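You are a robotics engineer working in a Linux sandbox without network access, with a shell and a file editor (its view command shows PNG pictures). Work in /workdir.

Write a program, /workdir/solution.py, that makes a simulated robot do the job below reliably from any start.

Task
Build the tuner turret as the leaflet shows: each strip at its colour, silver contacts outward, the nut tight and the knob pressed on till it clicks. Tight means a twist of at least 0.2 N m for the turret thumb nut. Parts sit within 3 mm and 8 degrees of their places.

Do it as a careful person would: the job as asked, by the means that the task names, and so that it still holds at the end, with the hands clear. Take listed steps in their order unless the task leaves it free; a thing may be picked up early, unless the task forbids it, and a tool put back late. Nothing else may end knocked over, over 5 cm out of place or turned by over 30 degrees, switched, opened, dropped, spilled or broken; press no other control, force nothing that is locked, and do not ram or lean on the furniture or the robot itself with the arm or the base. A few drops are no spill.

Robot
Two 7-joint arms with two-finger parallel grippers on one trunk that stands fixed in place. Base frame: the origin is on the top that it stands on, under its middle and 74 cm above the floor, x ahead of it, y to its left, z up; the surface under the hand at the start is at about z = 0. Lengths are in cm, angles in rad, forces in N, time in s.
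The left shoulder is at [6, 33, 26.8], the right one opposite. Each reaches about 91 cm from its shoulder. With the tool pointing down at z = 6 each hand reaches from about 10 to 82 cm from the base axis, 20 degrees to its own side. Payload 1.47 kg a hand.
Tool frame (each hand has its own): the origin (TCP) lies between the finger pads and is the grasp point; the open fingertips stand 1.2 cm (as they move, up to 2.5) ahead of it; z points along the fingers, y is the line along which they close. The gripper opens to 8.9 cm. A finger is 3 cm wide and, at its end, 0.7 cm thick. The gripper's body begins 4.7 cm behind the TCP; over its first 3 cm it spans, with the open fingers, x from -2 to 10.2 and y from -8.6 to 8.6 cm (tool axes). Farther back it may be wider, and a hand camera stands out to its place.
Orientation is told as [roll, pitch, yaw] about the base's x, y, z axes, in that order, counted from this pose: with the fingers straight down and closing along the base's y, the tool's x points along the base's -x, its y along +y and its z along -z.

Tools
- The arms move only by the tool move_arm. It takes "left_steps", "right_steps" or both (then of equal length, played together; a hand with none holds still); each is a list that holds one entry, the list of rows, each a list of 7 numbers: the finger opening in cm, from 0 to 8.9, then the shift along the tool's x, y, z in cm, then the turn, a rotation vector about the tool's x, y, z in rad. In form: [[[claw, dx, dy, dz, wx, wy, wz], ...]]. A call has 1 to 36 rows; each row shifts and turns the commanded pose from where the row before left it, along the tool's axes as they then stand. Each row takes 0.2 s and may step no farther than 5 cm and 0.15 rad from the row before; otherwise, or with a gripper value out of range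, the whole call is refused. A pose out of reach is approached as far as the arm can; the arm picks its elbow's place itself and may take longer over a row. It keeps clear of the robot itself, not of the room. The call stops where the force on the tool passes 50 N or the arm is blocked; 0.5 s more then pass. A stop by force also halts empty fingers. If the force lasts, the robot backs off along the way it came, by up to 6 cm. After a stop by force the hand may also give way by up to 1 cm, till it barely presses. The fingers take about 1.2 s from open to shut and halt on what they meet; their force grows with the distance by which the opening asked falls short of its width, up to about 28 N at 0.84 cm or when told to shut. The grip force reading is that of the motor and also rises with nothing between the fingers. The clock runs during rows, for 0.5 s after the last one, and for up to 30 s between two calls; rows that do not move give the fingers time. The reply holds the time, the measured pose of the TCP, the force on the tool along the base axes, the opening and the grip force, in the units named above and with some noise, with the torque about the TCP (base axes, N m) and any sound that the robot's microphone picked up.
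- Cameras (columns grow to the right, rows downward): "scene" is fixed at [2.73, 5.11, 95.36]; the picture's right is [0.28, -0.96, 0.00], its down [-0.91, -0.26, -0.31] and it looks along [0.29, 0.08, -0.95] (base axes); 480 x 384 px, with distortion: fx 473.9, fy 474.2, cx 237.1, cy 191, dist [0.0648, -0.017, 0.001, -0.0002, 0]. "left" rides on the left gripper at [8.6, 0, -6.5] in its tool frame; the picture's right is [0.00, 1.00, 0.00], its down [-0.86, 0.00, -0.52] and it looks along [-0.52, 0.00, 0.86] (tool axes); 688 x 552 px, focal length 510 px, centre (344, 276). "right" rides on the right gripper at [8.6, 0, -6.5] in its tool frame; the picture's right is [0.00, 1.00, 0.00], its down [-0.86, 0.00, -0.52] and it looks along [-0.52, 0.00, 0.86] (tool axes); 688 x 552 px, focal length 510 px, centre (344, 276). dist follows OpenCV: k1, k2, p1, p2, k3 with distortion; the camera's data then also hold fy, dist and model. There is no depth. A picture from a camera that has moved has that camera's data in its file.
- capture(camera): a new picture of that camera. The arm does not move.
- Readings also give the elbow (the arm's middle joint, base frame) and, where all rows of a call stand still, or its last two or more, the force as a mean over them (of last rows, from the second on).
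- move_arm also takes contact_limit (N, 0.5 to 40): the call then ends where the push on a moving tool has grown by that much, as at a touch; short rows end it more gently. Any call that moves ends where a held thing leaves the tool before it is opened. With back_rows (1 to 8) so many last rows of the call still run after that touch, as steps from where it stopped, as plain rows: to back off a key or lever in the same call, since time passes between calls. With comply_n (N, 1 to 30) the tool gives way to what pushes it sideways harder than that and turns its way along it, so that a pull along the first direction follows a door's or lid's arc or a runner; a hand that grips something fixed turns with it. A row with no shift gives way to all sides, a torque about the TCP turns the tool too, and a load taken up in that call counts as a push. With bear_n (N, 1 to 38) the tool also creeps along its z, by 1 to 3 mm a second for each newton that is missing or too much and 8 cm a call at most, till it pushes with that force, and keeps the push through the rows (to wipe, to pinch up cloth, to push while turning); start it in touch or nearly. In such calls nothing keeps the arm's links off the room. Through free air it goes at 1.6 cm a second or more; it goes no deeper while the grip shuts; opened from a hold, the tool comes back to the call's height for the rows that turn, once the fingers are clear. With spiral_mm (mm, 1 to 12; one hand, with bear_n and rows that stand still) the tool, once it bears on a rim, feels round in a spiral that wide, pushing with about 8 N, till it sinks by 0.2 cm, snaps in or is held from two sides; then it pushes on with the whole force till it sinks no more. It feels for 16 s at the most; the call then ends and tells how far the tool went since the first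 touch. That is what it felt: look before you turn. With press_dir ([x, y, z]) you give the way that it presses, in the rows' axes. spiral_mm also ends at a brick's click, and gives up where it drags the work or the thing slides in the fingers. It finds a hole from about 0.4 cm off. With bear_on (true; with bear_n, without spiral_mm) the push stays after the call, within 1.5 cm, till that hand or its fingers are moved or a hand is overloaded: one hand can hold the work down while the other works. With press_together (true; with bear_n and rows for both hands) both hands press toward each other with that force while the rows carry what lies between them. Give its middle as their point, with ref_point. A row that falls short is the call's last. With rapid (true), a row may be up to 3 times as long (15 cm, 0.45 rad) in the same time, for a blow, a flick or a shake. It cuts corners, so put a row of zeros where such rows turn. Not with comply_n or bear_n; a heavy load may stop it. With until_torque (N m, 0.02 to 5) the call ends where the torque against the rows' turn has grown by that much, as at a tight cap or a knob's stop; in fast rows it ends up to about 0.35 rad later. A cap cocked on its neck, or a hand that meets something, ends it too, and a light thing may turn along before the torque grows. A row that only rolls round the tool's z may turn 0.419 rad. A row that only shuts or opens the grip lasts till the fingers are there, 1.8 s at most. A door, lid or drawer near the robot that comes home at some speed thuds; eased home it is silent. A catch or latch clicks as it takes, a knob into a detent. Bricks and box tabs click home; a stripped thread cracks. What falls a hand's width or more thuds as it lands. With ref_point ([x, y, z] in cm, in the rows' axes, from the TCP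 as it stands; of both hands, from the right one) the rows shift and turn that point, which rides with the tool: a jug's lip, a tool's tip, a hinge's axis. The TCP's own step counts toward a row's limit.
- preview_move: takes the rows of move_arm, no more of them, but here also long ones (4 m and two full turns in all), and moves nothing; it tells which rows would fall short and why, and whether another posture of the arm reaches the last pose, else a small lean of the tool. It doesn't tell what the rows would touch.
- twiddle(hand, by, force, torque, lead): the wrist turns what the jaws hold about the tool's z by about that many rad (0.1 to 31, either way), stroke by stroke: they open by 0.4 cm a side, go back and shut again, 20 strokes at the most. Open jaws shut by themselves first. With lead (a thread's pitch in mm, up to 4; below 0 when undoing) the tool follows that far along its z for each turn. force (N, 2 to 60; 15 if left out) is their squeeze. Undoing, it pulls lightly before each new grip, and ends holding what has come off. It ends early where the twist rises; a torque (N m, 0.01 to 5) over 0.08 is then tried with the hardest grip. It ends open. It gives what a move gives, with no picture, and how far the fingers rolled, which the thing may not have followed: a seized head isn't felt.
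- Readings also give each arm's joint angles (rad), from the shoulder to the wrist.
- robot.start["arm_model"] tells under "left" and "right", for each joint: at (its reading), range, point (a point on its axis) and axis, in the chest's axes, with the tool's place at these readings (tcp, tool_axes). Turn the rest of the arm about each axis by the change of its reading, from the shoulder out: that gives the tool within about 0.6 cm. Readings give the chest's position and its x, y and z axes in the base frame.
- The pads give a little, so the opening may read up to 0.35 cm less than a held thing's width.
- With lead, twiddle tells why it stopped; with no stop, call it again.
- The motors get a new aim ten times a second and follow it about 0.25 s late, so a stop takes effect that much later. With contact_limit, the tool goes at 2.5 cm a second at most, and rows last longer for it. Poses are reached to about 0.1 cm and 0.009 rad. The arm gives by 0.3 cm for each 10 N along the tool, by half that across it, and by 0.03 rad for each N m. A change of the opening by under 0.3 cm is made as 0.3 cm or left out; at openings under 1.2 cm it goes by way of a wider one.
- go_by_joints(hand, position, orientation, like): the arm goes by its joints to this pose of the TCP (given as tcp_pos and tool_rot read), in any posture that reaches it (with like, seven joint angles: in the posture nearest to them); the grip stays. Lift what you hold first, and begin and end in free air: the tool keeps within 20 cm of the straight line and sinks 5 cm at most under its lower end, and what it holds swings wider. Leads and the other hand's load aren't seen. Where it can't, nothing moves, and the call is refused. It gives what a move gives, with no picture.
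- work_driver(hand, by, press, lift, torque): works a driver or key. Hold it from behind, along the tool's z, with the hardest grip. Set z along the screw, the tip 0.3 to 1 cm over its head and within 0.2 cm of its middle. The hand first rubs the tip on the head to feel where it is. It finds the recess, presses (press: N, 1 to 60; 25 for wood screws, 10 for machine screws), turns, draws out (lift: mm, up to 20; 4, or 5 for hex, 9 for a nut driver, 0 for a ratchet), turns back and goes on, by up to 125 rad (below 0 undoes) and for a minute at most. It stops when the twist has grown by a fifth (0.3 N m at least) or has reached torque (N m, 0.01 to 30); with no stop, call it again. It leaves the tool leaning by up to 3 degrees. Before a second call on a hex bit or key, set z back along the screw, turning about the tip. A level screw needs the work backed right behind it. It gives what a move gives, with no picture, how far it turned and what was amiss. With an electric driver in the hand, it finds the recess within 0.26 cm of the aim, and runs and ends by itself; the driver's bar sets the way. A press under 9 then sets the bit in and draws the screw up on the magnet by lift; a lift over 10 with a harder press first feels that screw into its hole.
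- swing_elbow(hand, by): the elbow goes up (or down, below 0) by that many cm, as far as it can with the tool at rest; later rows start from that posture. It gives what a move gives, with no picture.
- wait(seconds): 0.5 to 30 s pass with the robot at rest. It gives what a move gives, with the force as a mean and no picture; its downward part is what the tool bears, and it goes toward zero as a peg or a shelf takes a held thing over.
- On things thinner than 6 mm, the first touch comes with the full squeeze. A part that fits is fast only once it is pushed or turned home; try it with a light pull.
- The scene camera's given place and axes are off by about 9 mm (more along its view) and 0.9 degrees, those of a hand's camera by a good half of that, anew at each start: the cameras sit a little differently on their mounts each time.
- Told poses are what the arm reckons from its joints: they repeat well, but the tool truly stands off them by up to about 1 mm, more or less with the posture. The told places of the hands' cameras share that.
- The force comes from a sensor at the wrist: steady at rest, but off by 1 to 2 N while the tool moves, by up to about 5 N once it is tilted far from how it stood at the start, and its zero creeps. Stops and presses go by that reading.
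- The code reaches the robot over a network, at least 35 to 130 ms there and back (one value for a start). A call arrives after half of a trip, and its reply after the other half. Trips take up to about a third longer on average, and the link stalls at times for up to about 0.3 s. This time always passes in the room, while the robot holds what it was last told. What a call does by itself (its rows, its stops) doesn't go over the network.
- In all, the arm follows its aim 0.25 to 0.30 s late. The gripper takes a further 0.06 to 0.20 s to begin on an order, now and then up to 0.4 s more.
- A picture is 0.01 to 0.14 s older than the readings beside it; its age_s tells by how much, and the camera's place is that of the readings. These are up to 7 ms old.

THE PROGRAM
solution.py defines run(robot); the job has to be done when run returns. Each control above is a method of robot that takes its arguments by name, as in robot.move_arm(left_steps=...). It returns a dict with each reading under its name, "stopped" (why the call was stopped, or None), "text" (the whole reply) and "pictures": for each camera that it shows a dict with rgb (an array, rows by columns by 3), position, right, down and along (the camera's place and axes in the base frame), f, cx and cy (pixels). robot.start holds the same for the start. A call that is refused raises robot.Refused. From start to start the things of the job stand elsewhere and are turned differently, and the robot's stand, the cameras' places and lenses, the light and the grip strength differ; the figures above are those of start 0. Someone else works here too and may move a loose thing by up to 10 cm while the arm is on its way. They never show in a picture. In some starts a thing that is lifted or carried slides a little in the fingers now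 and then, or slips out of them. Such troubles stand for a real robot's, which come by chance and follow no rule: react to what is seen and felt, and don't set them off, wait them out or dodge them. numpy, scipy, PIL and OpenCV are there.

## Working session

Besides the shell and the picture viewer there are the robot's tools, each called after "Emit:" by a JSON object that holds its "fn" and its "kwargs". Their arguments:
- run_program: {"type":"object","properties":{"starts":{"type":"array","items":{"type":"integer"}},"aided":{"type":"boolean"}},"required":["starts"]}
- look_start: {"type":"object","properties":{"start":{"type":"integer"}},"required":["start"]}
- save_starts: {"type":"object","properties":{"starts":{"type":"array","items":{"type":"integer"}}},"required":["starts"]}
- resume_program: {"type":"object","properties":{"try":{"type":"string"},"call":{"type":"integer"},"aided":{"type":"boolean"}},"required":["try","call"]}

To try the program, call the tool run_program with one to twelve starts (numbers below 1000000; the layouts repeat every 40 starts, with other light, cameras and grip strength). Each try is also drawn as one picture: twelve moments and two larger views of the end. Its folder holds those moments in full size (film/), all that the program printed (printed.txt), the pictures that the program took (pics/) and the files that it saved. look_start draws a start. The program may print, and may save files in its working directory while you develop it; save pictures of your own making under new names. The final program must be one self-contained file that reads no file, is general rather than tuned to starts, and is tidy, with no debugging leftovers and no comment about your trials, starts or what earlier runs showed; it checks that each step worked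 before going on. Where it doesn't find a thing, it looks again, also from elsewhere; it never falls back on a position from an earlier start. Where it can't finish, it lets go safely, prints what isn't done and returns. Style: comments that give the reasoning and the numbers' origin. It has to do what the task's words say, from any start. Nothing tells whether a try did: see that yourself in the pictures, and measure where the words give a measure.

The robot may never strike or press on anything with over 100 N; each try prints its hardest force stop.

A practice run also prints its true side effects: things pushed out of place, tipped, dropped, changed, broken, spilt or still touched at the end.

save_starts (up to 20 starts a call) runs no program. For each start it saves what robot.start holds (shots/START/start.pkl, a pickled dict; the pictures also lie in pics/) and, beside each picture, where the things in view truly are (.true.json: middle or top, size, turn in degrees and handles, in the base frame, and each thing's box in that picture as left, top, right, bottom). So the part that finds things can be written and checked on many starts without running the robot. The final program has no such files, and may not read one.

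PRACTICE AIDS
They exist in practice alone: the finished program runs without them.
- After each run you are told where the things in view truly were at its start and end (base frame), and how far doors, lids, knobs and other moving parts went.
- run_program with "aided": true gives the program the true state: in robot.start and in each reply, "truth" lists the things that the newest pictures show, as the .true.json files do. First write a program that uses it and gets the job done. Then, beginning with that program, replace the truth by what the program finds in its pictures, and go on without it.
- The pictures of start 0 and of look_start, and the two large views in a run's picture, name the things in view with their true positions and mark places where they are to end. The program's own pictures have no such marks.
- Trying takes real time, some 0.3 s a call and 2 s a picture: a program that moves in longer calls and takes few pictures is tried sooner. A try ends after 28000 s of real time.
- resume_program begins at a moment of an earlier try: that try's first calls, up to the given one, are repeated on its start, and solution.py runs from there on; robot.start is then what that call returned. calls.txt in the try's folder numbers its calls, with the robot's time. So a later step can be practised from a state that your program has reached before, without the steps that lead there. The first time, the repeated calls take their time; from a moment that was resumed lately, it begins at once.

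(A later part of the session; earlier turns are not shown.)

```bash
cd /workdir && cat src/e_find.py
```

```text
# ---------------------------------------------------------------------------------------------
# The things of the job and how they are found. Sizes were measured in close pictures.
# ---------------------------------------------------------------------------------------------

# Channels 2 to 13, as they follow each other clockwise round the drum.
COLOURS = {"red": (190, 45, 45), "orange": (225, 120, 35), "yellow": (225, 195, 45), "green": (45, 140, 65),
           "blue": (40, 85, 190), "purple": (115, 55, 165), "grey": (135, 140, 145), "white": (230, 230, 225),
           "brown": (105, 65, 40), "black": (30, 30, 32), "pink": (230, 130, 175), "teal": (35, 160, 160)}
STRIPS = list(COLOURS)
SLOT_ANGLES = -np.arange(12) * PI / 6       # from the red slot, whose direction is the drum's yaw
DOTS, PATCHES = (2.2, 7.88), (5.6, 1.35)    # radius and height of the drum's two rings of colours
DRUM_TOP, SPINDLE_TOP = 7.85, 16.2
DRUM_BODY = [(4.55, 1.5, 7.6), (0.75, 7.9, 9.7), (0.48, 7.9, 16.3)]
_SECTOR = joined(circle(0.41, DOTS[1], 12, DOTS[0]), rectangle(PATCHES[0], 0, PATCHES[1], 0.805, 1.005, 3),
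                 rectangle(3.51, 0, DRUM_TOP, 0.44, 0.64, 2))
DRUM_EDGES = joined(*(placed(_SECTOR, 0, R) for R in turn(2, SLOT_ANGLES)))

# The part of the bench that the arms can work on, as a map with squares of MAP_STEP.
MAP_STEP = 0.2
MAP = grid(60, MAP_STEP)[125:475] + [30, 20, 0]


def hue(rgb):
    """Two numbers for a colour's hue and strength; glare, which adds white, hardly turns them."""
    rgb = np.asarray(rgb, np.float32)
    red, green, blue = rgb[..., 0], rgb[..., 1], rgb[..., 2]
    return np.stack([red - green, 0.58 * (red + green) - 1.15 * blue], -1) / (rgb.mean(-1, keepdims=True) + 40)


def ring_scores(view, area, ring, yaws):
    """How well a ring of the twelve colours fits at each yaw and each square of a map."""
    radius, z = ring
    pixels = view.pixels(area + z * UP)
    seen = cv2.blur(hue(view.sample(pixels)) * view.shows(pixels)[..., None], (3, 3))
    power = (seen ** 2).sum(-1)
    wanted = hue(list(COLOURS.values()))
    wanted = (wanted - wanted.mean(0)) / np.linalg.norm(wanted - wanted.mean(0))
    step, scores = area[1, 0, 0] - area[0, 0, 0], []
    for yaw in yaws:
        match, total = 0, 0.1
        for colour, angle in zip(wanted, yaw + SLOT_ANGLES):
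            shift = tuple(-np.round(radius * heading(angle)[:2] / step).astype(int))
            match, total = match + np.roll(seen @ colour, shift, (0, 1)), total + np.roll(power, shift, (0, 1))
        scores.append(np.maximum(match / np.sqrt(total), 0))
    return np.array(scores, np.float32)


def find_drum(views):
    """The drum's rough place and yaw, or None. Both rings have to agree: the leaflet shows one, too."""
    yaws, total = np.arange(36) * PI / 18, 0
    for view in views:
        dots, patches = (np.array([cv2.dilate(s, np.ones((7, 7))) for s in ring_scores(view, MAP, ring, yaws)])
                         for ring in (DOTS, PATCHES))
        total = total + (dots * patches) ** 2
    total = np.array([cv2.blur(s, (7, 7)) for s in total])
    k, i, j = np.unravel_index(total.argmax(), total.shape)
    log("drum score", total.max())
    return np.r_[MAP[i, j, :2], yaws[k]] if total.max() > 0.12 else None


def drum_model(drum, view, cover=()):
    centre = at_height(drum, 0)
    points, tangents = placed(DRUM_EDGES, centre, turn(2, drum[2]))
    return points, tangents, ~hidden(points, view.camera()[0], centre, DRUM_BODY + list(cover))


def calibrate(views, drum):
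    """Finds how a hand's camera sits, and the drum's exact pose, from views all round the drum."""
    lens, doubt = views[0].lens, np.array([2, 2, 0.2, 0.5, 0.5, 0.5, 0.01, 0.01, 0.01])
    area, sightings = grid(9, 0.1) + at_height(drum, 0), []
    for view in views:
        for ring in (DOTS, PATCHES):
            scores = cv2.GaussianBlur(ring_scores(view, area, ring, [drum[2]])[0], (0, 0), 2)[65:-65, 65:-65]
            if scores.max() > 0.55:
                peak = scores > scores.max() - 0.05
                sightings.append((view, ring[1], view.pixels(area[65:-65, 65:-65][peak].mean(0) + ring[1] * UP)))

    def centre_misses(numbers):
        lens.mount = numbers[3:]
        misses = [(view.pixels(at_height(numbers, z)) - pixel) / 2 for view, z, pixel in sightings]
        return np.concatenate(misses + [(numbers - np.r_[drum, np.zeros(6)]) / doubt])

    def model(numbers, view):
        lens.mount = numbers[3:]
        return drum_model(numbers, view)

    numbers = least_squares(centre_misses, np.r_[drum, np.zeros(6)], loss="soft_l1").x
    log("coarse calibration", len(sightings), numbers)
    # The centres say little of the yaw; the edges do, once it is within about two degrees.
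    numbers[2] = max(drum[2] + np.arange(-8, 9) * 0.02, key=lambda yaw: sum(
        sweep(view, *model(np.r_[numbers[:2], yaw, numbers[3:]], view)[:2], np.zeros((1, 3)))[0] for view in views))
    numbers, support = fit(views, model, numbers, (8, 6, 4, 2.5, 2), doubt)
    lens.mount = numbers[3:]
    log("calibration", numbers.round(3).tolist(), support)
    return numbers[:3], support


def sight_drum(view, drum):
    """The drum's x and y as this one view shows them; they differ from `drum` by the arm's own error."""
    points, tangents, free = drum_model(drum, view)
    shifts = grid(0.25, 0.05).reshape(-1, 3)
    guess = drum[:2] + shifts[sweep(view, points[free], tangents[free], shifts).argmax(), :2]
    place, support = fit([view], lambda xy, v: drum_model(np.r_[xy, drum[2]], v), guess, (2.5, 2))
    log("drum seen", (place - drum[:2]).round(3), round(support, 2))
    return place if support > 0.25 else drum[:2]


def bench_map(views):
    """Which squares of the map some view shows as bare bench, and which as paper."""
    bare = paper = False
    for view in views:
        pixels = view.pixels(MAP)
        shown, colour = view.shows(pixels), view.sample(pixels)
        bare = bare | (shown & (view.sample(pixels, view.bench) > 0.5))
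        paper = paper | (shown & (colour.min(-1) > 75) & (norm(hue(colour)) < 0.2))
    bare = cv2.medianBlur(bare.astype(np.uint8), 3) > 0
    return bare, paper & ~bare


def map_values(image, points):
    index = np.round((points[..., :2] - MAP[0, 0, :2]) / MAP_STEP).astype(int)
    return image[np.clip(index[..., 0], 0, image.shape[0] - 1), np.clip(index[..., 1], 0, image.shape[1] - 1)]


def find_leaflets(bare, paper):
    """The leaflets that stand at the back of the bench, as solids, from their bottom edges."""
    paper, found = paper.copy(), []
    depth, along = np.arange(33, 62, 0.4), np.arange(-70, 70, 0.5)
    for _ in range(2):
        best = 0, None, None
        for yaw in np.arange(-0.6, 0.61, 0.02):
            R = turn(2, yaw)
            edge = np.stack(np.broadcast_arrays(depth[:, None], along[None], 0.0), -1) @ R.T + [0, 10, 0]
            hits = (map_values(bare, edge - 0.5 * R[:, 0]) & map_values(paper, edge + 0.5 * R[:, 0])
                    & ~map_values(bare, edge + 7 * R[:, 0]) & (edge[..., 0] > 32))
            k = hits.sum(1).argmax()
            if hits[k].sum() > best[0]:
                best = hits[k].sum(), yaw, edge[k], hits[k]
        if best[0] < (24 if not found else 8):
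            break
        _, yaw, edge, hits = best
        # It may go on wherever the bench behind that line wasn't seen to be bare.
        piece = np.cumsum(map_values(bare, edge + 1.5 * heading(yaw)))
        ends = edge[piece == np.bincount(piece[hits]).argmax()][[0, -1]]
        solid = Solid(ends.mean(0) + 15 * heading(yaw), 27.0, half=(15, norm(ends[1] - ends[0]) / 2 + 1), yaw=yaw,
                      lean=0.42, gap=1.0)
        if solid.half[1] < 12:
            paper &= solid.distance(MAP) > 2
            continue
        found.append(solid)
        paper &= solid.distance(MAP) > 2
    return found


# The strips stand in a block, 3 by 4. In their own frame x points to the contacts and z up.
BLOCK_TOP, BLOCK_HALF, HEAD_TOP = 3.0, (7.0, 7.8), 7.3
SOCKETS = np.array([(x, y, 0.0) for x in (-5, 0, 5) for y in (-6, -2, 2, 6)])


def find_block(views, wall):
    """The block's rough place and yaw (either way round), or None: the one wooden thing on the bench."""
    best = None
    for view in views:
        pixels = view.pixels(MAP + BLOCK_TOP * UP)
        tint, light = view.sample(pixels, view.tint), view.sample(pixels)[..., 1]
        wood = view.shows(pixels) & (tint[..., 0] < -0.14) & (tint[..., 1] > 0.12) & (light > 30) & (MAP[..., 1] < wall - 2)
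        wood = cv2.morphologyEx(wood.astype(np.uint8), cv2.MORPH_OPEN, np.ones((3, 3)))
        wood = cv2.morphologyEx(wood, cv2.MORPH_CLOSE, np.ones((7, 7)))
        for contour in cv2.findContours(wood, cv2.RETR_EXTERNAL, cv2.CHAIN_APPROX_SIMPLE)[0]:
            (j, i), sides, angle = cv2.minAreaRect(contour)
            short, long = np.sort(sides) * MAP_STEP
            filled = cv2.contourArea(contour) * MAP_STEP ** 2 / (short * long + 1e-6)
            misfit = abs(short - 2 * BLOCK_HALF[0]) + abs(long - 2 * BLOCK_HALF[1])
            if filled > 0.8 and misfit < 4 and (best is None or misfit < best[0]):
                best = misfit, view, MAP[0, 0] + np.array([i, j, 0]) * MAP_STEP, -np.radians(angle)
    if best is None:
        return None
    _, view, centre, yaw = best
    return align_block(view, np.r_[centre[:2], yaw], (0, PI / 2))


def block_edges(filled):
    heads = [rectangle(x, y, HEAD_TOP, 0.57, 0.57, 3) for x, y, _ in SOCKETS[filled]]
    return joined(rectangle(0, 0, BLOCK_TOP, *BLOCK_HALF, 14), *heads)


def align_block(view, block, turns=(0,), filled=slice(None)):
    """The pose near `block` at which the block's rim and the strips' heads best meet the picture's edges."""
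    edges, best = block_edges(filled), (0, block)
    for reach, step, yaws in ((1.5, 0.15, np.add.outer(turns, np.arange(-3, 4) * 0.02).ravel()),
                              (0.16, 0.04, np.arange(-3, 4) * 0.005)):
        start, shifts, best = best[1], grid(reach, step).reshape(-1, 3), (0, best[1])
        for yaw in yaws:
            scores = sweep(view, *placed(edges, at_height(start, 0), turn(2, start[2] + yaw)), shifts)
            if scores.max() > best[0]:
                best = scores.max(), start + shifts[scores.argmax()] + [0, 0, yaw]
    log("block score", best[0])
    return best[1]


def head_colours(view, block):
    """The colours of the twelve heads' tops, read round the printed numbers, in even light."""
    R, centre = turn(2, block[2]), at_height(block, 0)
    rim = (SOCKETS[:, None] + rectangle(0, 0, HEAD_TOP, 0.45, 0.45, 7)[0]) @ R.T + centre
    wood = (SOCKETS[:, None] + rectangle(0, 0, BLOCK_TOP, 1.6, 1.5, 7)[0]) @ R.T + centre
    light = np.median(view.sample(view.pixels(wood))[..., 1], 1)
    return np.median(view.sample(view.pixels(rim)), 1) * 100 / np.sqrt(light * np.median(light))[:, None]


def copper(view, block):
    """How much redder than their heads the strips' shafts are on the side that this view shows."""
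    R, centre = turn(2, block[2]), at_height(block, 0)
    side = np.sign((view.camera()[0] - centre) @ R[:, 0])
    shafts, heads = ((SOCKETS[:, None] + line((side * x, 0, low), (side * x, 0, high), 12)[0]) @ R.T + centre
                     for x, low, high in ((0.2, 3.2, 4.4), (0.6, 6.3, 7.1)))
    red = [hue(view.sample(view.pixels(points)).mean(1)).sum(-1) for points in (shafts, heads)]
    return side, np.maximum(red[0] - red[1], 0).mean()


def read_block(views, block):
    """From a view of each side: the block's yaw toward the contacts, and the socket of each colour."""
    # The back of a strip shows its copper coil.
    if sum(side * redness for side, redness in (copper(view, block) for view in views)) > 0:
        block = block + [0, 0, PI]
    wanted, costs = np.array(list(COLOURS.values()), float), 0
    for view in views:
        seen = head_colours(view, block)
        lightness = np.log(wanted.mean(1) + 30)[:, None] - np.log(seen.mean(1) + 30)
        costs = costs + norm(hue(wanted)[:, None] - hue(seen)) ** 2 + 0.5 * (lightness - lightness.mean()) ** 2
    log("block", block, [np.round(copper(view, block), 2) for view in views], linear_sum_assignment(costs)[1])
    return block, linear_sum_assignment(costs)[1]


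class Thing:
    """Something to be fitted. Its place is the middle of its underside."""

    def __init__(self, name, height, width, tips, seat):
        self.name, self.height = name, height
        self.width = width      # across it where the fingers take it
        self.tips = tips        # height of the fingertips over its underside
        self.seat = seat        # height of its underside in the finished turret
        self.place, self.yaw = None, 0.0


class Strip(Thing):
    def __init__(self, slot):
        super().__init__(STRIPS[slot] + " strip", 6.8, 1.2, 5.75, 2.8)
        self.slot = slot


class Part(Thing):
    """A round part: upright cylinders (radius, low, high), and the circles (radius, z) seen from above."""

    def __init__(self, name, body, bore, circles, width, tips, seat):
        super().__init__(name, body[-1][2], width, tips, seat)
        self.body, self.bore, self.circles = body, bore, circles
        self.radius = max(radius for radius, _, _ in body)


PLATE = Part("retaining plate", [(3.0, 0, 0.2), (1.1, 0.2, 1.4)], 0.43, [(3.0, 0.2), (1.1, 1.4), (0.48, 1.4)], 2.15, 0.45, 9.7)
STAR = Part("detent star", [(2.0, 0, 0.25), (1.0, 0.25, 1.2)], 0.43, [(1.0, 1.2), (0.47, 1.2)], 1.85, 0.45, 11.0)
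COLLAR = Part("nylon collar", [(0.8, 0, 1.0)], 0.43, [(0.8, 1.0), (0.44, 1.0)], 1.55, 0.25, 12.2)
NUT = Part("thumb nut", [(1.28, 0.3, 1.3)], 0.4, [(1.27, 1.3), (0.44, 1.3)], 2.6, 0.5, 13.2)
KNOB = Part("knob", [(1.9, 0, 0.2), (1.42, 0.2, 2.0)], 0.0, [(1.9, 0.1), (1.12, 2.0)], 2.9, 0.7, 14.8)
PARTS = [PLATE, STAR, COLLAR, NUT, KNOB]


def teeth(view, place):
    """How strongly the outline round this place has the star's twelve teeth, and where one points."""
    points = np.array([circle(radius, 0.15, 144)[0] for radius in (1.92, 2.0, 2.08)]) + at_height(place, 0)
    wave = np.fft.rfft(1 - view.sample(view.pixels(points), view.bench).mean(0))[12] / 72
    return abs(wave), -np.angle(wave) / 12


def match_part(view, part, place):
    """Slides the part's outline over the bench near `place`: the best score (up to 1) and where."""
    step, centre = 0.07, at_height(place, 0)
    near, eye = grid(part.radius + 1.2, step) + centre, view.camera()[0]
    slack = 0.22 if part is STAR else 0.06 + norm(eye - centre) / view.focal / 2
    inner, outer, around = (hidden(near, eye, centre, [(r + more, low, high) for r, low, high in part.body])
                            for more in (-slack, slack, slack + 0.45))
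    inner &= ~hidden(near, eye, centre, [(part.bore + 0.1, 0, part.height)]) if part.radius > 1 and part.bore else True
    rim = inner & ~hidden(near, eye, centre, [(r - slack - 0.3, low, high) for r, low, high in part.body])
    pixels = view.pixels(grid(part.radius + 1.9, step) + centre)
    bench = np.where(view.shows(pixels), view.sample(pixels, view.bench), 0.5).astype(np.float32)
    in_rim, in_core, beside = (cv2.matchTemplate(bench, np.float32(mask / max(mask.sum(), 1)), cv2.TM_CCORR)
                               for mask in (rim, inner, around & ~outer))
    scores = beside - in_rim - 2 * in_core * (part is not COLLAR)
    peak = np.argwhere(scores > scores.max() - 0.015).mean(0)
    place = centre[:2] + (peak - (np.array(scores.shape) - 1) / 2) * step
    score, toothed = scores.max(), teeth(view, place)[0]
    if part is STAR:
        score -= 2 * max(0, 0.3 - toothed)
    if part is KNOB:
        score -= 2 * max(0, toothed - 0.12)
    return score, place


def spot_parts(view, parts=PARTS):
    """All that looks like one of these parts in a view, as (score, part, place)."""
    pixels = view.pixels(MAP + 0.5 * UP)
    bench = np.where(view.shows(pixels), view.sample(pixels, view.bench), 0.5).astype(np.float32)
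    found = []
    for part in parts:
        radius = norm(grid(part.radius + 1.2, MAP_STEP))
        inside, around = (radius < part.radius) & (radius > part.bore), radius > part.radius + 0.4
        around &= radius < part.radius + 1.2
        scores = cv2.filter2D(bench, -1, around / around.sum() - inside / inside.sum())
        for i, j in np.argwhere((scores > 0.42) & (scores == cv2.dilate(scores, np.ones((11, 11))))):
            score, place = match_part(view, part, MAP[i, j])
            if score > 0.3:
                found.append((score, part, place))
    return found


def part_model(part, place, R, view):
    """The part's circles with its underside at `place` and its axes at R."""
    points, tangents = joined(*(circle(radius, z, 40) for radius, z in part.circles))
    free = ~hidden(points + 0.12 * UP, (view.camera()[0] - place) @ R, np.zeros(3), part.body)
    return (*placed((points, tangents), place, R), free)


def find_part(view, part, near):
    """A close look at a part on the bench: its place, or None if it isn't within 0.7 cm of `near`."""
    score, place = match_part(view, part, near)
    place, support = fit([view], lambda xy, v: part_model(part, at_height(xy, 0), np.eye(3), v), place, (4, 2.5, 2))
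    log("part", part.name, place, round(score, 2), round(support, 2))
    return at_height(place, 0) if score > 0.55 and support > 0.3 else None


def find_head(view, near, yaw):
    """The place and yaw of an upright strip's head within 0.5 cm of `near`, or None."""
    top = rectangle(0, 0, 0, 0.57, 0.57, 8)
    shifts = grid(0.5, 0.05).reshape(-1, 3)
    # The digits' own edges may distract; the sides of the head and of its shaft hold the fit in place.
    scores = sweep(view, *placed(top, near, turn(2, yaw)), shifts)
    pose, support = fit([view], lambda p, v: (*placed(top, at_height(p, near[2]), turn(2, p[2])), True),
                        np.r_[(near + shifts[scores.argmax()])[:2], yaw], (2.5, 2), np.array([1, 1, 0.02]))
    log("head", pose - np.r_[near[:2], yaw], round(scores.max(), 2), round(support, 2))
    return pose if scores.max() > 0.25 and support > 0.4 else None
```

```bash
cd /workdir && cat dev/hooks.py dev/S.py dev/build.py dev/tile.py; ls runs | tail -20; ls runs/018_start35 | head -20; ls shots | wc -l
```

```text
import pickle
np.set_printoptions(precision=2,suppress=True,linewidth=220)
_N=[0]; _LOG=open('log.txt','w'); TAG=['']; TRUTH={}
def log(*a): print(*a,file=_LOG,flush=True)
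def keep(rig,hand,reply):
    _N[0]+=1; pic=dict(reply['pictures'][hand]); name=f'v{_N[0]:03d}_{hand}_{TAG[0]}'
    for t in reply.get('truth') or []: TRUTH[t['name']]=t
    cv2.imwrite(name+'.png',pic.pop('rgb')[:,:,::-1])
    pickle.dump(dict(pic=pic,tcp=rig.pose(hand)[0],hand=hand,opening=rig.opening(hand),truth=reply.get('truth'),mount=rig.lens[hand].mount.copy(),gain=rig.lens[hand].gain.copy(),q=rig.joints(hand),hold=(rig.holds[hand].offset,rig.holds[hand].axes) if hand in rig.holds else None),open(name+'.pkl','wb'))
    log('picture',name)
_call=Rig.call
def _logged(self,control,**k):
    o=_call(self,control,**k)
    extra=[l[:160] for l in o['text'].split('\n') if not any(l.startswith(x) for x in('time_s','left_','right_','chest','left joints','right joints','head','stops so'))]
    h=k.get('hand') or ('left' if 'left_steps' in k else 'right')
    if control!='wait' and (control!='go_by_joints' or extra):
        log(f"  {control} {h} t={o['time_s']} p={o[h+'_tcp_pos']} F={o[h+'_ft_force']} o={o[h+'_opening']} wall={self.space(h).margins(self.joints(h))[0][0]:.1f}",{a:b for a,b in k.items() if 'steps' not in a and a not in('like','orientation','hand')} or '',extra or '')
    for hand,hold in self.holds.items():
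        t=truth_of(hold.thing,{t['name']:t for t in o.get('truth') or []})
        if t:
            tool=self.pose(hand); A=tool[1]@hold.axes; e=(np.array(t['centre'])-hold.underside(tool)-A[:,2]*t['size'][2]/2)@tool[1]
            if norm(e-getattr(hold,'_e',0))>0.3 or abs(t['tilt']-getattr(hold,'_t',0))>4:
                log('SLID',hold.thing.name,o['time_s'],control,e,'tilt',t['tilt'],t['centre'],'open',o[hand+'_opening']); hold._e=e; hold._t=t['tilt']
    if any('leant' in l for l in extra): print('LEANT',o['time_s'],extra)
    return o
Rig.call=_logged
def tag(name): TAG[0]=name.replace(' strip','').split()[-1]; log('=====',name)
def compare(thing,hold=None,tool=None):
    key=thing.name.replace(' strip',' channel')
    for n,t in TRUTH.items():
        if n.startswith(key) or (key.split()[-1] in n and 'channel' not in key):
            if hold is None: mid=thing.place+UP*t['size'][2]/2; yaw=thing.yaw
            else: A=tool[1]@hold.axes; mid=hold.underside(tool)+A[:,2]*t['size'][2]/2; yaw=np.arctan2(A[1,0],A[0,0])
            e=np.array(t['centre'])-mid
            log('TRUTH',n,'held' if hold else 'lying','err',e if hold is None else e@tool[1],'tilt',t.get('tilt'),'dyaw',round(np.degrees(wrap(np.radians(t['yaw']-90)-yaw,PI/6)),1))

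def truth_of(thing,T):
    key=thing.name.replace(' strip',' channel')
    for n,t in T.items():
        if n.startswith(key) or (key.split()[-1] in n and 'channel' not in key): return t
import glob as _g, pickle, sys
for _f in sorted(_g.glob('/workdir/src/*.py')): exec(compile(open(_f).read(),_f,'exec'))
np.set_printoptions(precision=2,suppress=True,linewidth=200)
def log(*a): pass
def start(s): return pickle.load(open(f'/workdir/shots/{s}/start.pkl','rb'))
def keep(*a): pass
def load(f,lens=None,own=True):
    f=sorted(_g.glob(f))[0]; d=pickle.load(open(f[:-4]+'.pkl','rb')); d['pic']['rgb']=cv2.imread(f[:-4]+'.png')[:,:,::-1]
    if lens is None:
        lens=Camera(); lens.gain=d['gain']
        if own: lens.mount=d['mount']
    v=View(d['pic'],d['tcp'],lens,d['opening']); v.truth={t['name']:t for t in d['truth'] or []}; v.hand=d['hand']; v.file=f; v.q=d['q']; v.hold=d.get('hold'); return v
def show(v,gam=0.8): return np.ascontiguousarray((255*np.clip(v.image[:,:,::-1]/230,0,1)**gam).astype(np.uint8))
def sheet(ims,cols,name='/workdir/viz/t.png',sc=1):
    ims=[cv2.resize(i,None,fx=sc,fy=sc,interpolation=cv2.INTER_AREA if sc<1 else cv2.INTER_CUBIC) for i in ims]
    H=max(i.shape[0] for i in ims); W=max(i.shape[1] for i in ims)
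    ims=[cv2.copyMakeBorder(i,0,H-i.shape[0],0,W-i.shape[1],0) for i in ims]
    while len(ims)%cols: ims.append(ims[0]*0)
    cv2.imwrite(name,np.vstack([np.hstack(ims[i:i+cols]) for i in range(0,len(ims),cols)]))
def old(f,lens):
    f=sorted(_g.glob(f))[0]; d=pickle.load(open(f,'rb')); v=View(d,d['tcp'],lens,d['open']); v.file=f; return v
def overlay(v,X,free=None,box=None,sc=3,gam=0.7,col=(0,255,0)):
    px=v.pixels(X); ok=v.shows(px)&(True if free is None else free); px=px[ok]
    if box is None:
        c=(px.min(0)+px.max(0))/2; h=(px.max(0)-px.min(0)).max()/2+12; box=(c[0],c[1],h)
    if sc>20: sc=sc/(2*box[2])
    n=int(round(2*box[2]*sc)); M=np.array([[sc,0,n/2-sc*box[0]],[0,sc,n/2-sc*box[1]]])
    im=cv2.warpAffine(show(v,gam),M,(n,n),flags=cv2.INTER_CUBIC)
    for p in px@M[:,:2].T+M[:,2]: cv2.circle(im,tuple(np.round(p*8).astype(int)),8,col,-1,cv2.LINE_AA,3)
    return im
def layout(s):
    L=pickle.load(open('/workdir/dev/layouts.pkl','rb'))[s%40]
    L['drum']=np.array([22. if L['drum'][0]<24.5 else 27.,round((L['wall']-48.7)/5)*5+3,PI]); return L
class Fake:
    class Refused(Exception): pass
    def __init__(s,k): s.start=start(k)
def tag(*a): pass
def compare(*a): pass
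GRID={c:(x,y) for x,row in zip((-5,0,5),(('purple','pink','green','brown'),('black','yellow','white','red'),('orange','grey','teal','blue'))) for y,c in zip((-6,-2,2,6),row)}
def offline(s):
    L=layout(s); job=Job(Fake(s)); rig=job.rig; rig.wall=L['wall']; job.drum=L['drum']; T=L['T']
    rig.solids=dict(tube=Solid(job.drum[:2]+[-1,-72],24.0,half=(3,18),gap=1.0),spindle=Solid(job.drum,SPINDLE_TOP,radius=0.3,gap=0.0),drum=Solid(job.drum,9.7,radius=4.5))
    rig.claw={'left':3,'right':3}
    for hand in HANDS:
        poses=[(at_height(job.drum,21.5)+2*heading(yaw),tool_axes(yaw)) for yaw in YAWS]
        if (rig.spare(hand,[[p] for p in poses],hand_balls(6.0))>1).sum()>=4: job.hands.insert(0,hand)
    t=T['yellow channel strip']; yaw=np.radians(t['yaw']-90); c=np.array(t['centre'])-turn(2,yaw)@[*GRID['yellow'],3.4]; job.block=np.r_[c[:2],yaw]
    rig.solids['block']=Solid(c,HEAD_TOP,half=BLOCK_HALF,yaw=yaw)
    for th in job.strips:
        th.place=c+turn(2,yaw)@[*GRID[STRIPS[th.slot]],0]; th.yaw=yaw
        t=T.get(STRIPS[th.slot]+' channel strip'); assert t is None or norm(th.place[:2]-t['centre'][:2])<0.4,(th.name,th.place,t)
    for th in PARTS:
        t=[t for n,t in T.items() if th.name.split()[-1] in n]; th.place=at_height(t[0]['centre'],0) if t else None
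    return job
"""python dev/build.py [extra.py ...]: joins src/*.py (and the extras) into solution.py"""
import glob,sys
parts=[open(f).read().strip('\n') for f in sorted(glob.glob('/workdir/src/*.py'))+sys.argv[1:]]
open('/workdir/solution.py','w').write('\n\n\n'.join(parts)+'\n')
import sys, cv2, numpy as np
out=sys.argv[1]; cols=int(sys.argv[2]); sc=float(sys.argv[3])
ims=[]
for f in sys.argv[4:]:
    im=cv2.imread(f); im=cv2.resize(im,None,fx=sc,fy=sc,interpolation=cv2.INTER_CUBIC if sc>1 else cv2.INTER_AREA)
    cv2.putText(im,f.split('/')[-1][:-4],(5,16),0,0.5,(0,255,255),1); ims.append(im)
H=max(i.shape[0] for i in ims); W=max(i.shape[1] for i in ims)
ims=[cv2.copyMakeBorder(i,0,H-i.shape[0],0,W-i.shape[1],0) for i in ims]
while len(ims)%cols: ims.append(ims[0]*0)
cv2.imwrite(out,np.vstack([np.hstack(ims[i:i+cols]) for i in range(0,len(ims),cols)]))
013_start0
014_start0
015_start1
015_start16
015_start2
015_start20
015_start26
015_start35
016_start1
016_start2
016_start20
016_start35
017_start0
017_start2
018_start1
018_start27
018_start3
018_start35
018_start37
018_start4
calls.txt
film
film.png
log.txt
pics
printed.txt
solution.py
v001_right_survey.pkl
v001_right_survey.png
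v002_right_survey.pkl
v002_right_survey.png
v003_left_survey.pkl
v003_left_survey.png
v004_left_cal.pkl
v004_left_cal.png
v005_left_cal.pkl
v005_left_cal.png
v006_left_cal.pkl
v006_left_cal.png
v007_left_cal.pkl
40
```

```bash
cd /workdir && grep -n "=====" runs/018_start35/log.txt | tail -8; sed -n '/===== thumb nut/,$p' runs/018_start35/log.txt | grep -v "^leg" | cut -c1-330 | head -70
```

```text
286:===== black strip
311:===== pink strip
335:===== teal strip
359:===== retaining plate
389:===== detent star
419:===== nylon collar
447:===== thumb nut
555:===== knob
===== thumb nut
  move_arm left t=624.6 p=[26.86, 27.88, 20.95] F=[0.3, 0.1, -0.3] o=4.35 wall=29.0  
take thumb nut left 0.0 0.0
  move_arm left t=629.5 p=[18.18, 8.1, 21.02] F=[0.3, 0.2, -0.3] o=4.35 wall=26.7  
picture v052_left_nut
part thumb nut [18.34  7.9 ] 1.0 0.9
TRUTH turret thumb nut lying err [-0.04 -0.    0.  ] tilt 0 dyaw 7.0
  move_arm left t=632.3 p=[18.33, 7.95, 9.06] F=[0.1, 0.4, -0.2] o=4.32 wall=27.4  
picture v053_left_nut
part thumb nut [18.27  7.91] 0.88 0.88
TRUTH turret thumb nut lying err [ 0.03 -0.01  0.  ] tilt 0 dyaw 7.0
  move_arm left t=634.6 p=[18.23, 7.94, 5.52] F=[0.4, 0.2, -0.2] o=4.35 wall=27.9  
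  move_arm left t=636.2 p=[18.25, 7.95, 3.02] F=[0.1, 0.1, -0.3] o=4.32 wall=28.3 {'contact_limit': 6} 
  move_arm left t=637.6 p=[18.24, 7.94, 3.03] F=[0.3, -0.1, -0.1] o=2.55 wall=28.3  
  move_arm left t=638.8 p=[18.24, 7.93, 6.04] F=[0.1, 0.0, -0.8] o=2.55 wall=27.8  
  move_arm left t=640.5 p=[18.25, 7.93, 21.09] F=[0.6, 0.3, -0.8] o=2.55 wall=26.7  
picture v054_left_nut
TRUTH turret thumb nut held err [-0.07 -0.01  0.09] tilt 0 dyaw 7.7
drum seen [-0.02  0.  ] 0.37
  move_arm left t=646.4 p=[27.13, 27.99, 19.81] F=[0.3, 0.2, -0.8] o=2.55 wall=28.7  
  move_arm left t=649.1 p=[27.05, 27.97, 17.44] F=[-2.1, 0.4, -0.2] o=2.55 wall=28.9 {'contact_limit': 5} ["stopped in row 11 (left hand): the force on the tool changed by as much as was asked; the commanded pose now lies on the row's line, as far along as the tool go"]
  move_arm left t=667.1 p=[27.01, 28.06, 17.03] F=[5.2, -6.1, 1.7] o=2.52 wall=29.0 {'bear_n': 4, 'spiral_mm': 3, 'press_dir': [-0.0, -0.0, 1.0]} ['the left tool went since the first touch: [-0.07, 0.08, -0.01]']
  move_arm left t=668.8 p=[27.0, 28.05, 17.03] F=[0.1, 0.3, -0.6] o=3.57 wall=29.0  
  move_arm left t=669.8 p=[26.79, 28.27, 18.88] F=[0.3, 0.2, -0.2] o=3.57 wall=29.0  
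  move_arm left t=670.6 p=[26.8, 28.24, 20.88] F=[0.1, 0.4, -0.5] o=3.57 wall=29.0  
picture v055_left_nut
  move_arm left t=676.5 p=[26.8, 28.23, 20.85] F=[0.1, 0.4, -0.3] o=3.83 wall=29.0  
picture v056_left_nut
drum seen [-0.02  0.  ] 0.36
  move_arm left t=683.6 p=[27.08, 27.96, 17.01] F=[0.2, 0.1, -0.1] o=3.83 wall=31.3  
  twiddle left t=691.9 p=[27.03, 27.99, 16.94] F=[0.3, 0.2, -0.4] o=3.83 wall=28.8 {'by': 2.4, 'force': 15, 'torque': 0.35, 'lead': 1.25} ['fingers rolled: 2.409', 'strokes: 2']
[0.002, 0.002, -0.831] None
  move_arm left t=696.7 p=[27.03, 28.01, 16.96] F=[0.1, 0.3, -0.1] o=3.83 wall=31.7  
  twiddle left t=705.3 p=[27.04, 27.96, 16.91] F=[0.3, 0.2, -0.2] o=3.89 wall=28.9 {'by': 2.4, 'force': 15, 'torque': 0.35, 'lead': 1.25} ['fingers rolled: 2.409', 'strokes: 2']
[-0.002, -0.003, -0.827] None
  move_arm left t=709.9 p=[27.03, 27.97, 16.86] F=[0.2, 0.3, -0.2] o=3.89 wall=31.8  
  twiddle left t=718.2 p=[27.02, 28.01, 16.81] F=[0.3, 0.4, -0.4] o=3.89 wall=28.9 {'by': 2.4, 'force': 15, 'torque': 0.35, 'lead': 1.25} ['fingers rolled: 2.409', 'strokes: 2']
[0.0, -0.003, -0.832] None
  move_arm left t=723.0 p=[27.03, 27.99, 16.85] F=[0.2, 0.2, -0.3] o=3.89 wall=31.9  
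  twiddle left t=731.3 p=[27.04, 27.99, 16.82] F=[0.1, 0.3, -0.4] o=3.83 wall=28.9 {'by': 2.4, 'force': 15, 'torque': 0.35, 'lead': 1.25} ['fingers rolled: 2.409', 'strokes: 2']
[0.003, 0.003, -0.827] None
  move_arm left t=735.9 p=[27.04, 28.01, 16.84] F=[0.3, 0.4, -0.1] o=3.83 wall=31.7  
  twiddle left t=744.2 p=[27.05, 27.99, 16.79] F=[0.3, 0.3, 0.2] o=3.89 wall=28.9 {'by': 2.4, 'force': 15, 'torque': 0.35, 'lead': 1.25} ['fingers rolled: 2.409', 'strokes: 2']
[0.0, 0.004, -0.829] None
  move_arm left t=748.8 p=[27.04, 28.02, 16.71] F=[0.1, 0.3, 0.1] o=3.89 wall=31.7  
  twiddle left t=756.8 p=[27.04, 27.98, 16.66] F=[0.1, 0.5, -0.1] o=3.83 wall=29.0 {'by': 2.4, 'force': 15, 'torque': 0.35, 'lead': 1.25} ['fingers rolled: 2.409', 'strokes: 2']
[0.0, 0.0, -0.829] None
  move_arm left t=761.4 p=[27.08, 27.94, 16.69] F=[0.2, 0.4, -0.2] o=3.83 wall=31.8  
  twiddle left t=769.6 p=[27.02, 28.06, 16.74] F=[0.3, 0.5, -0.1] o=3.89 wall=28.9 {'by': 2.4, 'force': 15, 'torque': 0.35, 'lead': 1.25} ['fingers rolled: 2.409', 'strokes: 2']
[0.0, 0.002, -0.829] None
  move_arm left t=774.3 p=[27.05, 28.08, 16.7] F=[0.4, 0.5, 0.0] o=3.89 wall=31.5  
  twiddle left t=782.5 p=[27.12, 27.95, 16.64] F=[0.1, 0.6, 0.0] o=3.89 wall=29.1 {'by': 2.4, 'force': 15, 'torque': 0.35, 'lead': 1.25} ['fingers rolled: 2.409', 'strokes: 2']
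[-0.003, -0.005, -0.834] None
  move_arm left t=787.4 p=[27.08, 27.95, 16.65] F=[0.4, 0.3, -0.2] o=3.89 wall=31.9  
  twiddle left t=795.6 p=[27.02, 28.03, 16.59] F=[0.3, 0.5, -0.1] o=3.89 wall=29.0 {'by': 2.4, 'force': 15, 'torque': 0.35, 'lead': 1.25} ['fingers rolled: 2.409', 'strokes: 2']
[0.002, 0.002, -0.829] None
  move_arm left t=800.2 p=[27.07, 27.99, 16.62] F=[0.1, 0.5, -0.2] o=3.89 wall=31.7  
  twiddle left t=808.5 p=[27.06, 28.0, 16.56] F=[0.3, 0.4, -0.2] o=3.89 wall=29.1 {'by': 2.4, 'force': 15, 'torque': 0.35, 'lead': 1.25} ['fingers rolled: 2.409', 'strokes: 2']
[0.002, 0.0, -0.831] None
  move_arm left t=813.4 p=[27.06, 28.02, 16.57] F=[0.4, 0.3, -0.1] o=3.89 wall=31.7  
  twiddle left t=821.6 p=[27.07, 27.98, 16.53] F=[0.2, 0.4, -0.4] o=3.83 wall=29.0 {'by': 2.4, 'force': 15, 'torque': 0.35, 'lead': 1.25} ['fingers rolled: 2.409', 'strokes: 2']
[-0.004, -0.004, -0.829] None
  move_arm left t=826.2 p=[27.06, 27.95, 16.51] F=[0.4, 0.5, 0.0] o=3.83 wall=31.9  
  twiddle left t=834.5 p=[27.02, 28.03, 16.46] F=[0.2, 0.2, 0.1] o=3.89 wall=29.1 {'by': 2.4, 'force': 15, 'torque': 0.35, 'lead': 1.25} ['fingers rolled: 2.409', 'strokes: 2']
[0.002, 0.002, -0.833] None
  move_arm left t=839.3 p=[27.02, 28.04, 16.45] F=[0.0, 0.3, -0.1] o=3.89 wall=31.8  
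  twiddle left t=847.3 p=[27.07, 27.98, 16.49] F=[0.0, 0.3, 0.2] o=3.83 wall=29.0 {'by': 2.4, 'force': 15, 'torque': 0.35, 'lead': 1.25} ['fingers rolled: 2.409', 'strokes: 2']
[0.0, 0.0, -0.826] None
  move_arm left t=851.9 p=[27.03, 27.99, 16.28] F=[-0.1, 0.4, -0.1] o=3.83 wall=31.8  
  twiddle left t=860.5 p=[27.04, 28.0, 16.23] F=[0.0, 0.4, -0.4] o=3.89 wall=29.1 {'by': 2.4, 'force': 15, 'torque': 0.35, 'lead': 1.25} ['fingers rolled: 2.409', 'strokes: 2']
```

View /workdir/runs/018_start35/film.png

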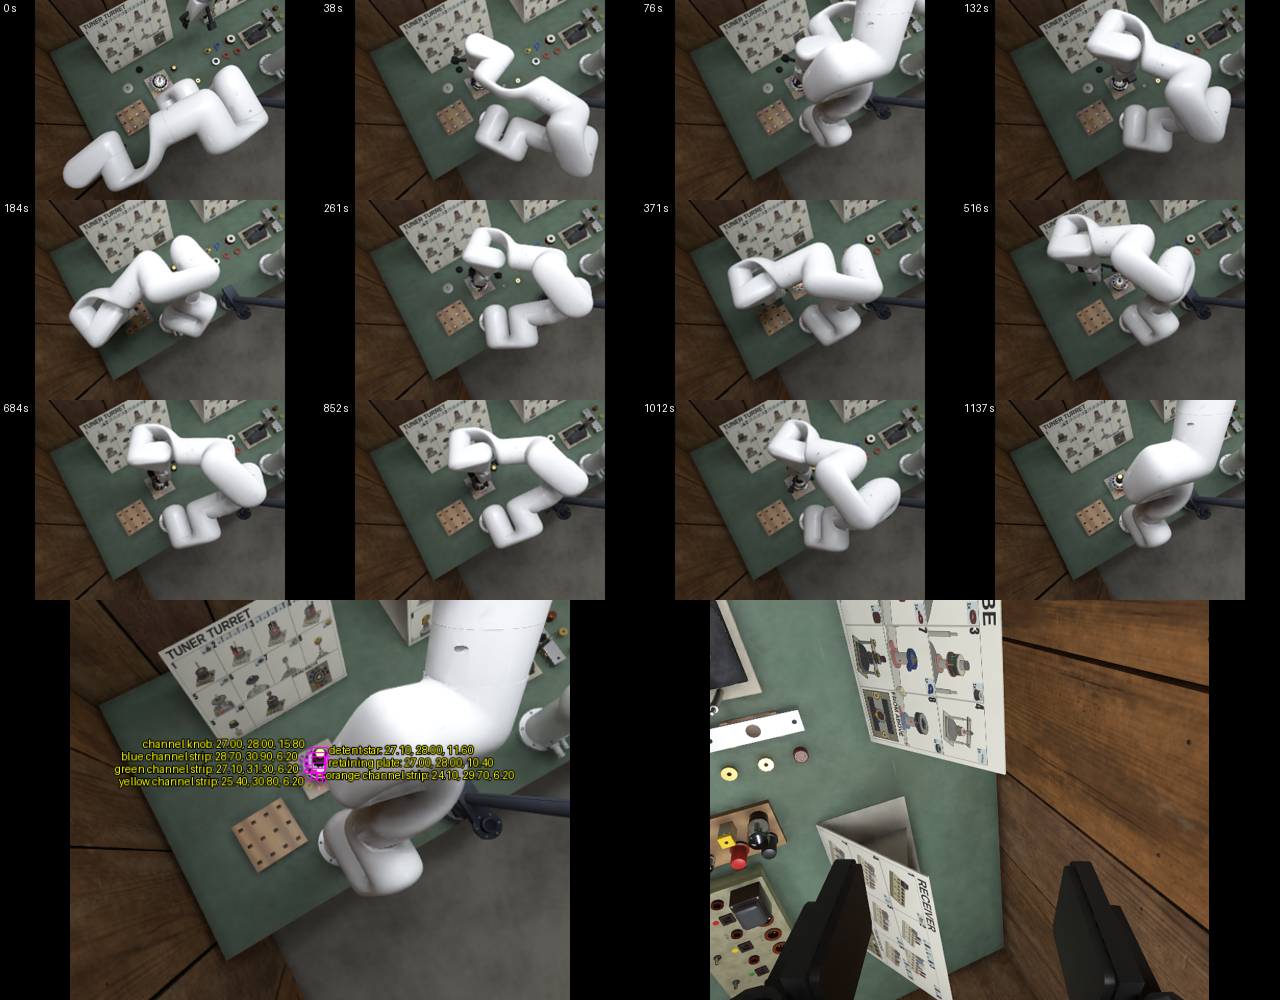

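```bash
cd /workdir && sed -n '/===== thumb nut/,$p' runs/018_start35/log.txt | grep -v "^leg" | cut -c1-300 | tail -n +71 | grep -v "^\[" | sed 's/{.by.*1.25}//' ; cat runs/018_start35/printed.txt | tail -5; sed -n '/===== detent star/,/===== nylon/p' runs/018_start35/log.txt | grep -v "^leg" | cut -c1-250
```

```text
  move_arm left t=865.1 p=[27.04, 27.98, 16.39] F=[0.1, 0.3, -0.3] o=3.89 wall=31.8  
  twiddle left t=873.4 p=[27.05, 28.0, 16.34] F=[0.3, 0.5, -0.3] o=3.89 wall=29.1  ['fingers rolled: 2.409', 'strokes: 2']
  move_arm left t=878.2 p=[27.04, 27.98, 16.37] F=[-0.1, 0.5, -0.3] o=3.89 wall=31.7  
  twiddle left t=896.2 p=[26.99, 28.03, 16.25] F=[0.3, 0.5, -0.3] o=3.89 wall=29.8  ['fingers rolled: 2.409', 'strokes: 3']
  move_arm left t=901.2 p=[27.03, 28.04, 16.26] F=[0.0, 0.5, -0.3] o=3.89 wall=31.7  
  twiddle left t=919.4 p=[27.05, 27.96, 16.19] F=[0.2, 0.5, 0.0] o=3.89 wall=29.6  ['fingers rolled: 2.409', 'strokes: 3']
  move_arm left t=924.4 p=[27.05, 27.97, 16.18] F=[0.2, 0.6, 0.1] o=3.89 wall=31.7  
  twiddle left t=953.1 p=[27.04, 27.94, 16.06] F=[0.4, 0.6, 0.1] o=3.89 wall=29.3  ['fingers rolled: 2.409', 'strokes: 5']
  move_arm left t=958.7 p=[27.08, 27.95, 16.34] F=[0.3, 0.5, -0.1] o=3.89 wall=31.9  
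  twiddle left t=975.9 p=[27.02, 28.01, 16.29] F=[0.2, 0.8, -0.2] o=3.89 wall=29.2  ['fingers rolled: 2.409', 'strokes: 3']
  move_arm left t=980.7 p=[27.03, 28.03, 16.31] F=[0.2, 0.4, 0.0] o=3.89 wall=31.8  
  twiddle left t=990.8 p=[27.06, 27.97, 16.25] F=[0.1, 0.7, -0.1] o=3.89 wall=29.6  ['fingers rolled: 2.409', 'strokes: 2']
  move_arm left t=995.4 p=[27.05, 27.96, 16.27] F=[0.1, 0.5, 0.1] o=3.89 wall=31.9  
  twiddle left t=1011.7 p=[27.17, 27.97, 16.19] F=[0.0, 0.4, 0.1] o=3.89 wall=29.1  ['fingers rolled: 2.409', 'strokes: 3']
  move_arm left t=1016.5 p=[27.14, 27.99, 16.19] F=[0.1, 0.6, 0.0] o=3.89 wall=31.8  
  twiddle left t=1034.4 p=[27.12, 27.95, 16.07] F=[0.0, 0.6, 0.4] o=3.89 wall=29.3  ['fingers rolled: 2.409', 'strokes: 3']
  move_arm left t=1039.5 p=[27.13, 27.97, 16.33] F=[-0.1, 0.6, 0.4] o=3.89 wall=31.8  
  twiddle left t=1048.3 p=[27.13, 27.99, 16.29] F=[-0.1, 0.6, 0.3] o=3.97 wall=29.1  ['fingers rolled: 2.409', 'strokes: 2']
  move_arm left t=1052.9 p=[27.14, 28.01, 16.31] F=[-0.1, 0.7, 0.3] o=3.97 wall=31.8  
  twiddle left t=1061.8 p=[27.11, 27.93, 16.25] F=[-0.1, 0.8, 0.1] o=3.97 wall=29.1  ['fingers rolled: 2.409', 'strokes: 2']
  move_arm left t=1066.6 p=[27.1, 27.98, 16.26] F=[0.1, 0.9, 0.2] o=3.97 wall=31.9  
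  twiddle left t=1083.7 p=[27.13, 28.01, 16.2] F=[-0.1, 0.7, 0.1] o=3.97 wall=29.3  ['fingers rolled: 2.409', 'strokes: 3']
  move_arm left t=1084.7 p=[27.09, 28.02, 21.03] F=[-0.2, 0.7, 0.3] o=3.97 wall=29.2  
===== knob
  move_arm left t=1088.1 p=[27.09, 28.01, 21.01] F=[0.0, 0.7, 0.0] o=4.64 wall=29.2  
take knob left 5.76 0.0
  move_arm left t=1091.2 p=[31.58, 16.32, 21.17] F=[0.1, 0.8, 0.1] o=4.64 wall=30.1  
picture v057_left_knob
part knob [31.53 16.  ] 0.86 0.8
TRUTH channel knob lying err [-0.03 -0.    0.  ] tilt 0 dyaw -15.0
  move_arm left t=1094.1 p=[31.54, 16.04, 9.16] F=[0.0, 0.8, 0.1] o=4.64 wall=31.4  
picture v058_left_knob
part knob [31.45 16.06] 0.87 0.66
TRUTH channel knob lying err [ 0.05 -0.06  0.  ] tilt 0 dyaw -15.0
  move_arm left t=1096.5 p=[31.37, 16.09, 5.68] F=[0.1, 0.7, 0.5] o=4.64 wall=32.0  
  move_arm left t=1098.3 p=[31.4, 16.05, 3.15] F=[0.0, 0.6, 0.5] o=4.64 wall=32.5 {'contact_limit': 6} 
  move_arm left t=1099.7 p=[31.39, 16.06, 3.15] F=[0.0, 0.8, 0.6] o=2.96 wall=32.5  
  move_arm left t=1100.9 p=[31.48, 16.07, 6.16] F=[0.2, 0.7, 0.1] o=2.96 wall=32.0  
  move_arm left t=1102.5 p=[31.42, 16.1, 21.22] F=[0.0, 0.6, 0.1] o=2.96 wall=30.0  
picture v059_left_knob
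TRUTH channel knob held err [  2.32 -12.67  17.95] tilt 0 dyaw 14.6
drum seen [-0.03 -0.01] 0.37
  move_arm left t=1106.7 p=[27.06, 27.97, 20.03] F=[0.0, 0.8, 0.2] o=2.96 wall=30.7  
  move_arm left t=1108.3 p=[27.04, 27.97, 19.23] F=[-0.2, 0.8, 0.4] o=2.96 wall=30.7 {'contact_limit': 5} ["stopped in row 5 (left hand): the force on the tool changed by as much as was asked; the commanded pose now lies on the row's line, as far along as the tool got"]
  move_arm left t=1113.3 p=[26.95, 27.91, 18.07] F=[-0.1, 0.6, 0.7] o=2.96 wall=30.7 {'bear_n': 4, 'spiral_mm': 3, 'press_dir': [-0.0, -0.0, 1.0]} ['the left tool went since the first touch: [-0.09, -0.06, -1.16]', 'stopped in row 3 (left hand): it sank and bears again, or is held from two sides; th
  move_arm left t=1114.6 p=[26.95, 27.91, 18.07] F=[0.1, 1.0, 0.3] o=3.92 wall=30.7  
  move_arm left t=1115.6 p=[26.93, 27.9, 20.12] F=[0.0, 0.8, 0.4] o=3.97 wall=30.7  
  move_arm left t=1116.4 p=[26.95, 27.93, 20.93] F=[0.0, 0.6, 0.3] o=3.97 wall=30.7  
picture v060_left_knob
  move_arm left t=1120.2 p=[26.93, 27.93, 21.05] F=[0.0, 0.8, 0.3] o=0.0 wall=30.7  
picture v061_left_knob
drum seen [-0.04  0.01] 0.36
  move_arm left t=1126.1 p=[27.07, 28.05, 19.42] F=[-0.2, 0.7, 1.3] o=0.0 wall=30.8 {'contact_limit': 4} ["stopped in row 12 (left hand): the force on the tool changed by as much as was asked; the commanded pose now lies on the row's line, as far along as the tool go"]
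  move_arm left t=1129.7 p=[27.07, 28.07, 19.29] F=[-5.8, 0.9, 26.8] o=0.0 wall=30.9 {'bear_n': 28} ['heard: snap']
  move_arm left t=1130.5 p=[27.04, 28.05, 20.96] F=[0.0, 0.8, 0.4] o=0.0 wall=30.8  
picture v062_left_knob
===== detent star
  move_arm left t=542.8 p=[26.96, 27.93, 21.03] F=[0.2, 0.3, -0.2] o=3.68 wall=30.6  
take detent star left 1.05 0.0
  move_arm left t=547.0 p=[40.62, 34.18, 20.9] F=[0.1, 0.2, -0.1] o=3.68 wall=26.7  
picture v044_left_star
part detent star [40.72 33.78] 1.0 0.81
TRUTH detent star lying err [-0.12 -0.08  0.  ] tilt 0 dyaw -0.6
  move_arm left t=550.0 p=[40.63, 33.78, 8.87] F=[0.2, 0.3, -0.2] o=3.68 wall=26.5  
picture v045_left_star
part detent star [40.6  33.66] 1.0 0.64
TRUTH detent star lying err [0.   0.04 0.  ] tilt 0 dyaw -0.8
  move_arm left t=552.3 p=[40.55, 33.7, 5.42] F=[0.4, 0.1, 0.0] o=3.68 wall=26.4  
  move_arm left t=554.1 p=[40.6, 33.72, 2.93] F=[0.2, 0.0, -0.1] o=3.68 wall=26.2 {'contact_limit': 6} 
  move_arm left t=555.5 p=[40.6, 33.71, 2.92] F=[0.1, 0.3, 0.2] o=1.83 wall=26.2  
  move_arm left t=556.8 p=[40.61, 33.69, 5.91] F=[0.2, 0.2, -1.0] o=1.83 wall=26.4  
  move_arm left t=558.4 p=[40.58, 33.71, 21.01] F=[0.4, 0.2, -0.3] o=1.83 wall=27.3  
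picture v046_left_star
TRUTH detent star held err [-0.04  0.04 -0.  ] tilt 0 dyaw -6.4
drum seen [-0.    0.02] 0.37
  move_arm left t=564.3 p=[27.01, 28.03, 19.73] F=[0.3, 0.2, -0.5] o=1.83 wall=30.9  
  move_arm left t=568.4 p=[27.01, 27.97, 15.3] F=[0.0, -0.6, -0.9] o=1.83 wall=31.1 {'contact_limit': 5} ["stopped in row 17 (left hand): the force on the tool changed by as much as was asked; the commanded pose now lies on the row's line, as far alo
  move_arm left t=572.9 p=[27.03, 27.9, 13.98] F=[0.2, 0.1, 0.4] o=1.83 wall=31.1 {'bear_n': 4, 'spiral_mm': 3, 'press_dir': [-0.0, -0.0, 1.0]} ['the left tool went since the first touch: [0.01, -0.04, -1.06]', 'stopped in row 3 (left hand): it sank 
  move_arm left t=574.2 p=[27.03, 27.9, 13.98] F=[0.4, 0.4, 0.1] o=2.87 wall=31.1  
  move_arm left t=575.2 p=[26.99, 27.9, 16.02] F=[0.4, 0.5, -0.4] o=2.87 wall=31.0  
  move_arm left t=576.3 p=[27.06, 27.96, 20.97] F=[0.3, 0.1, -0.3] o=2.87 wall=30.9  
picture v047_left_star
===== nylon collar
```

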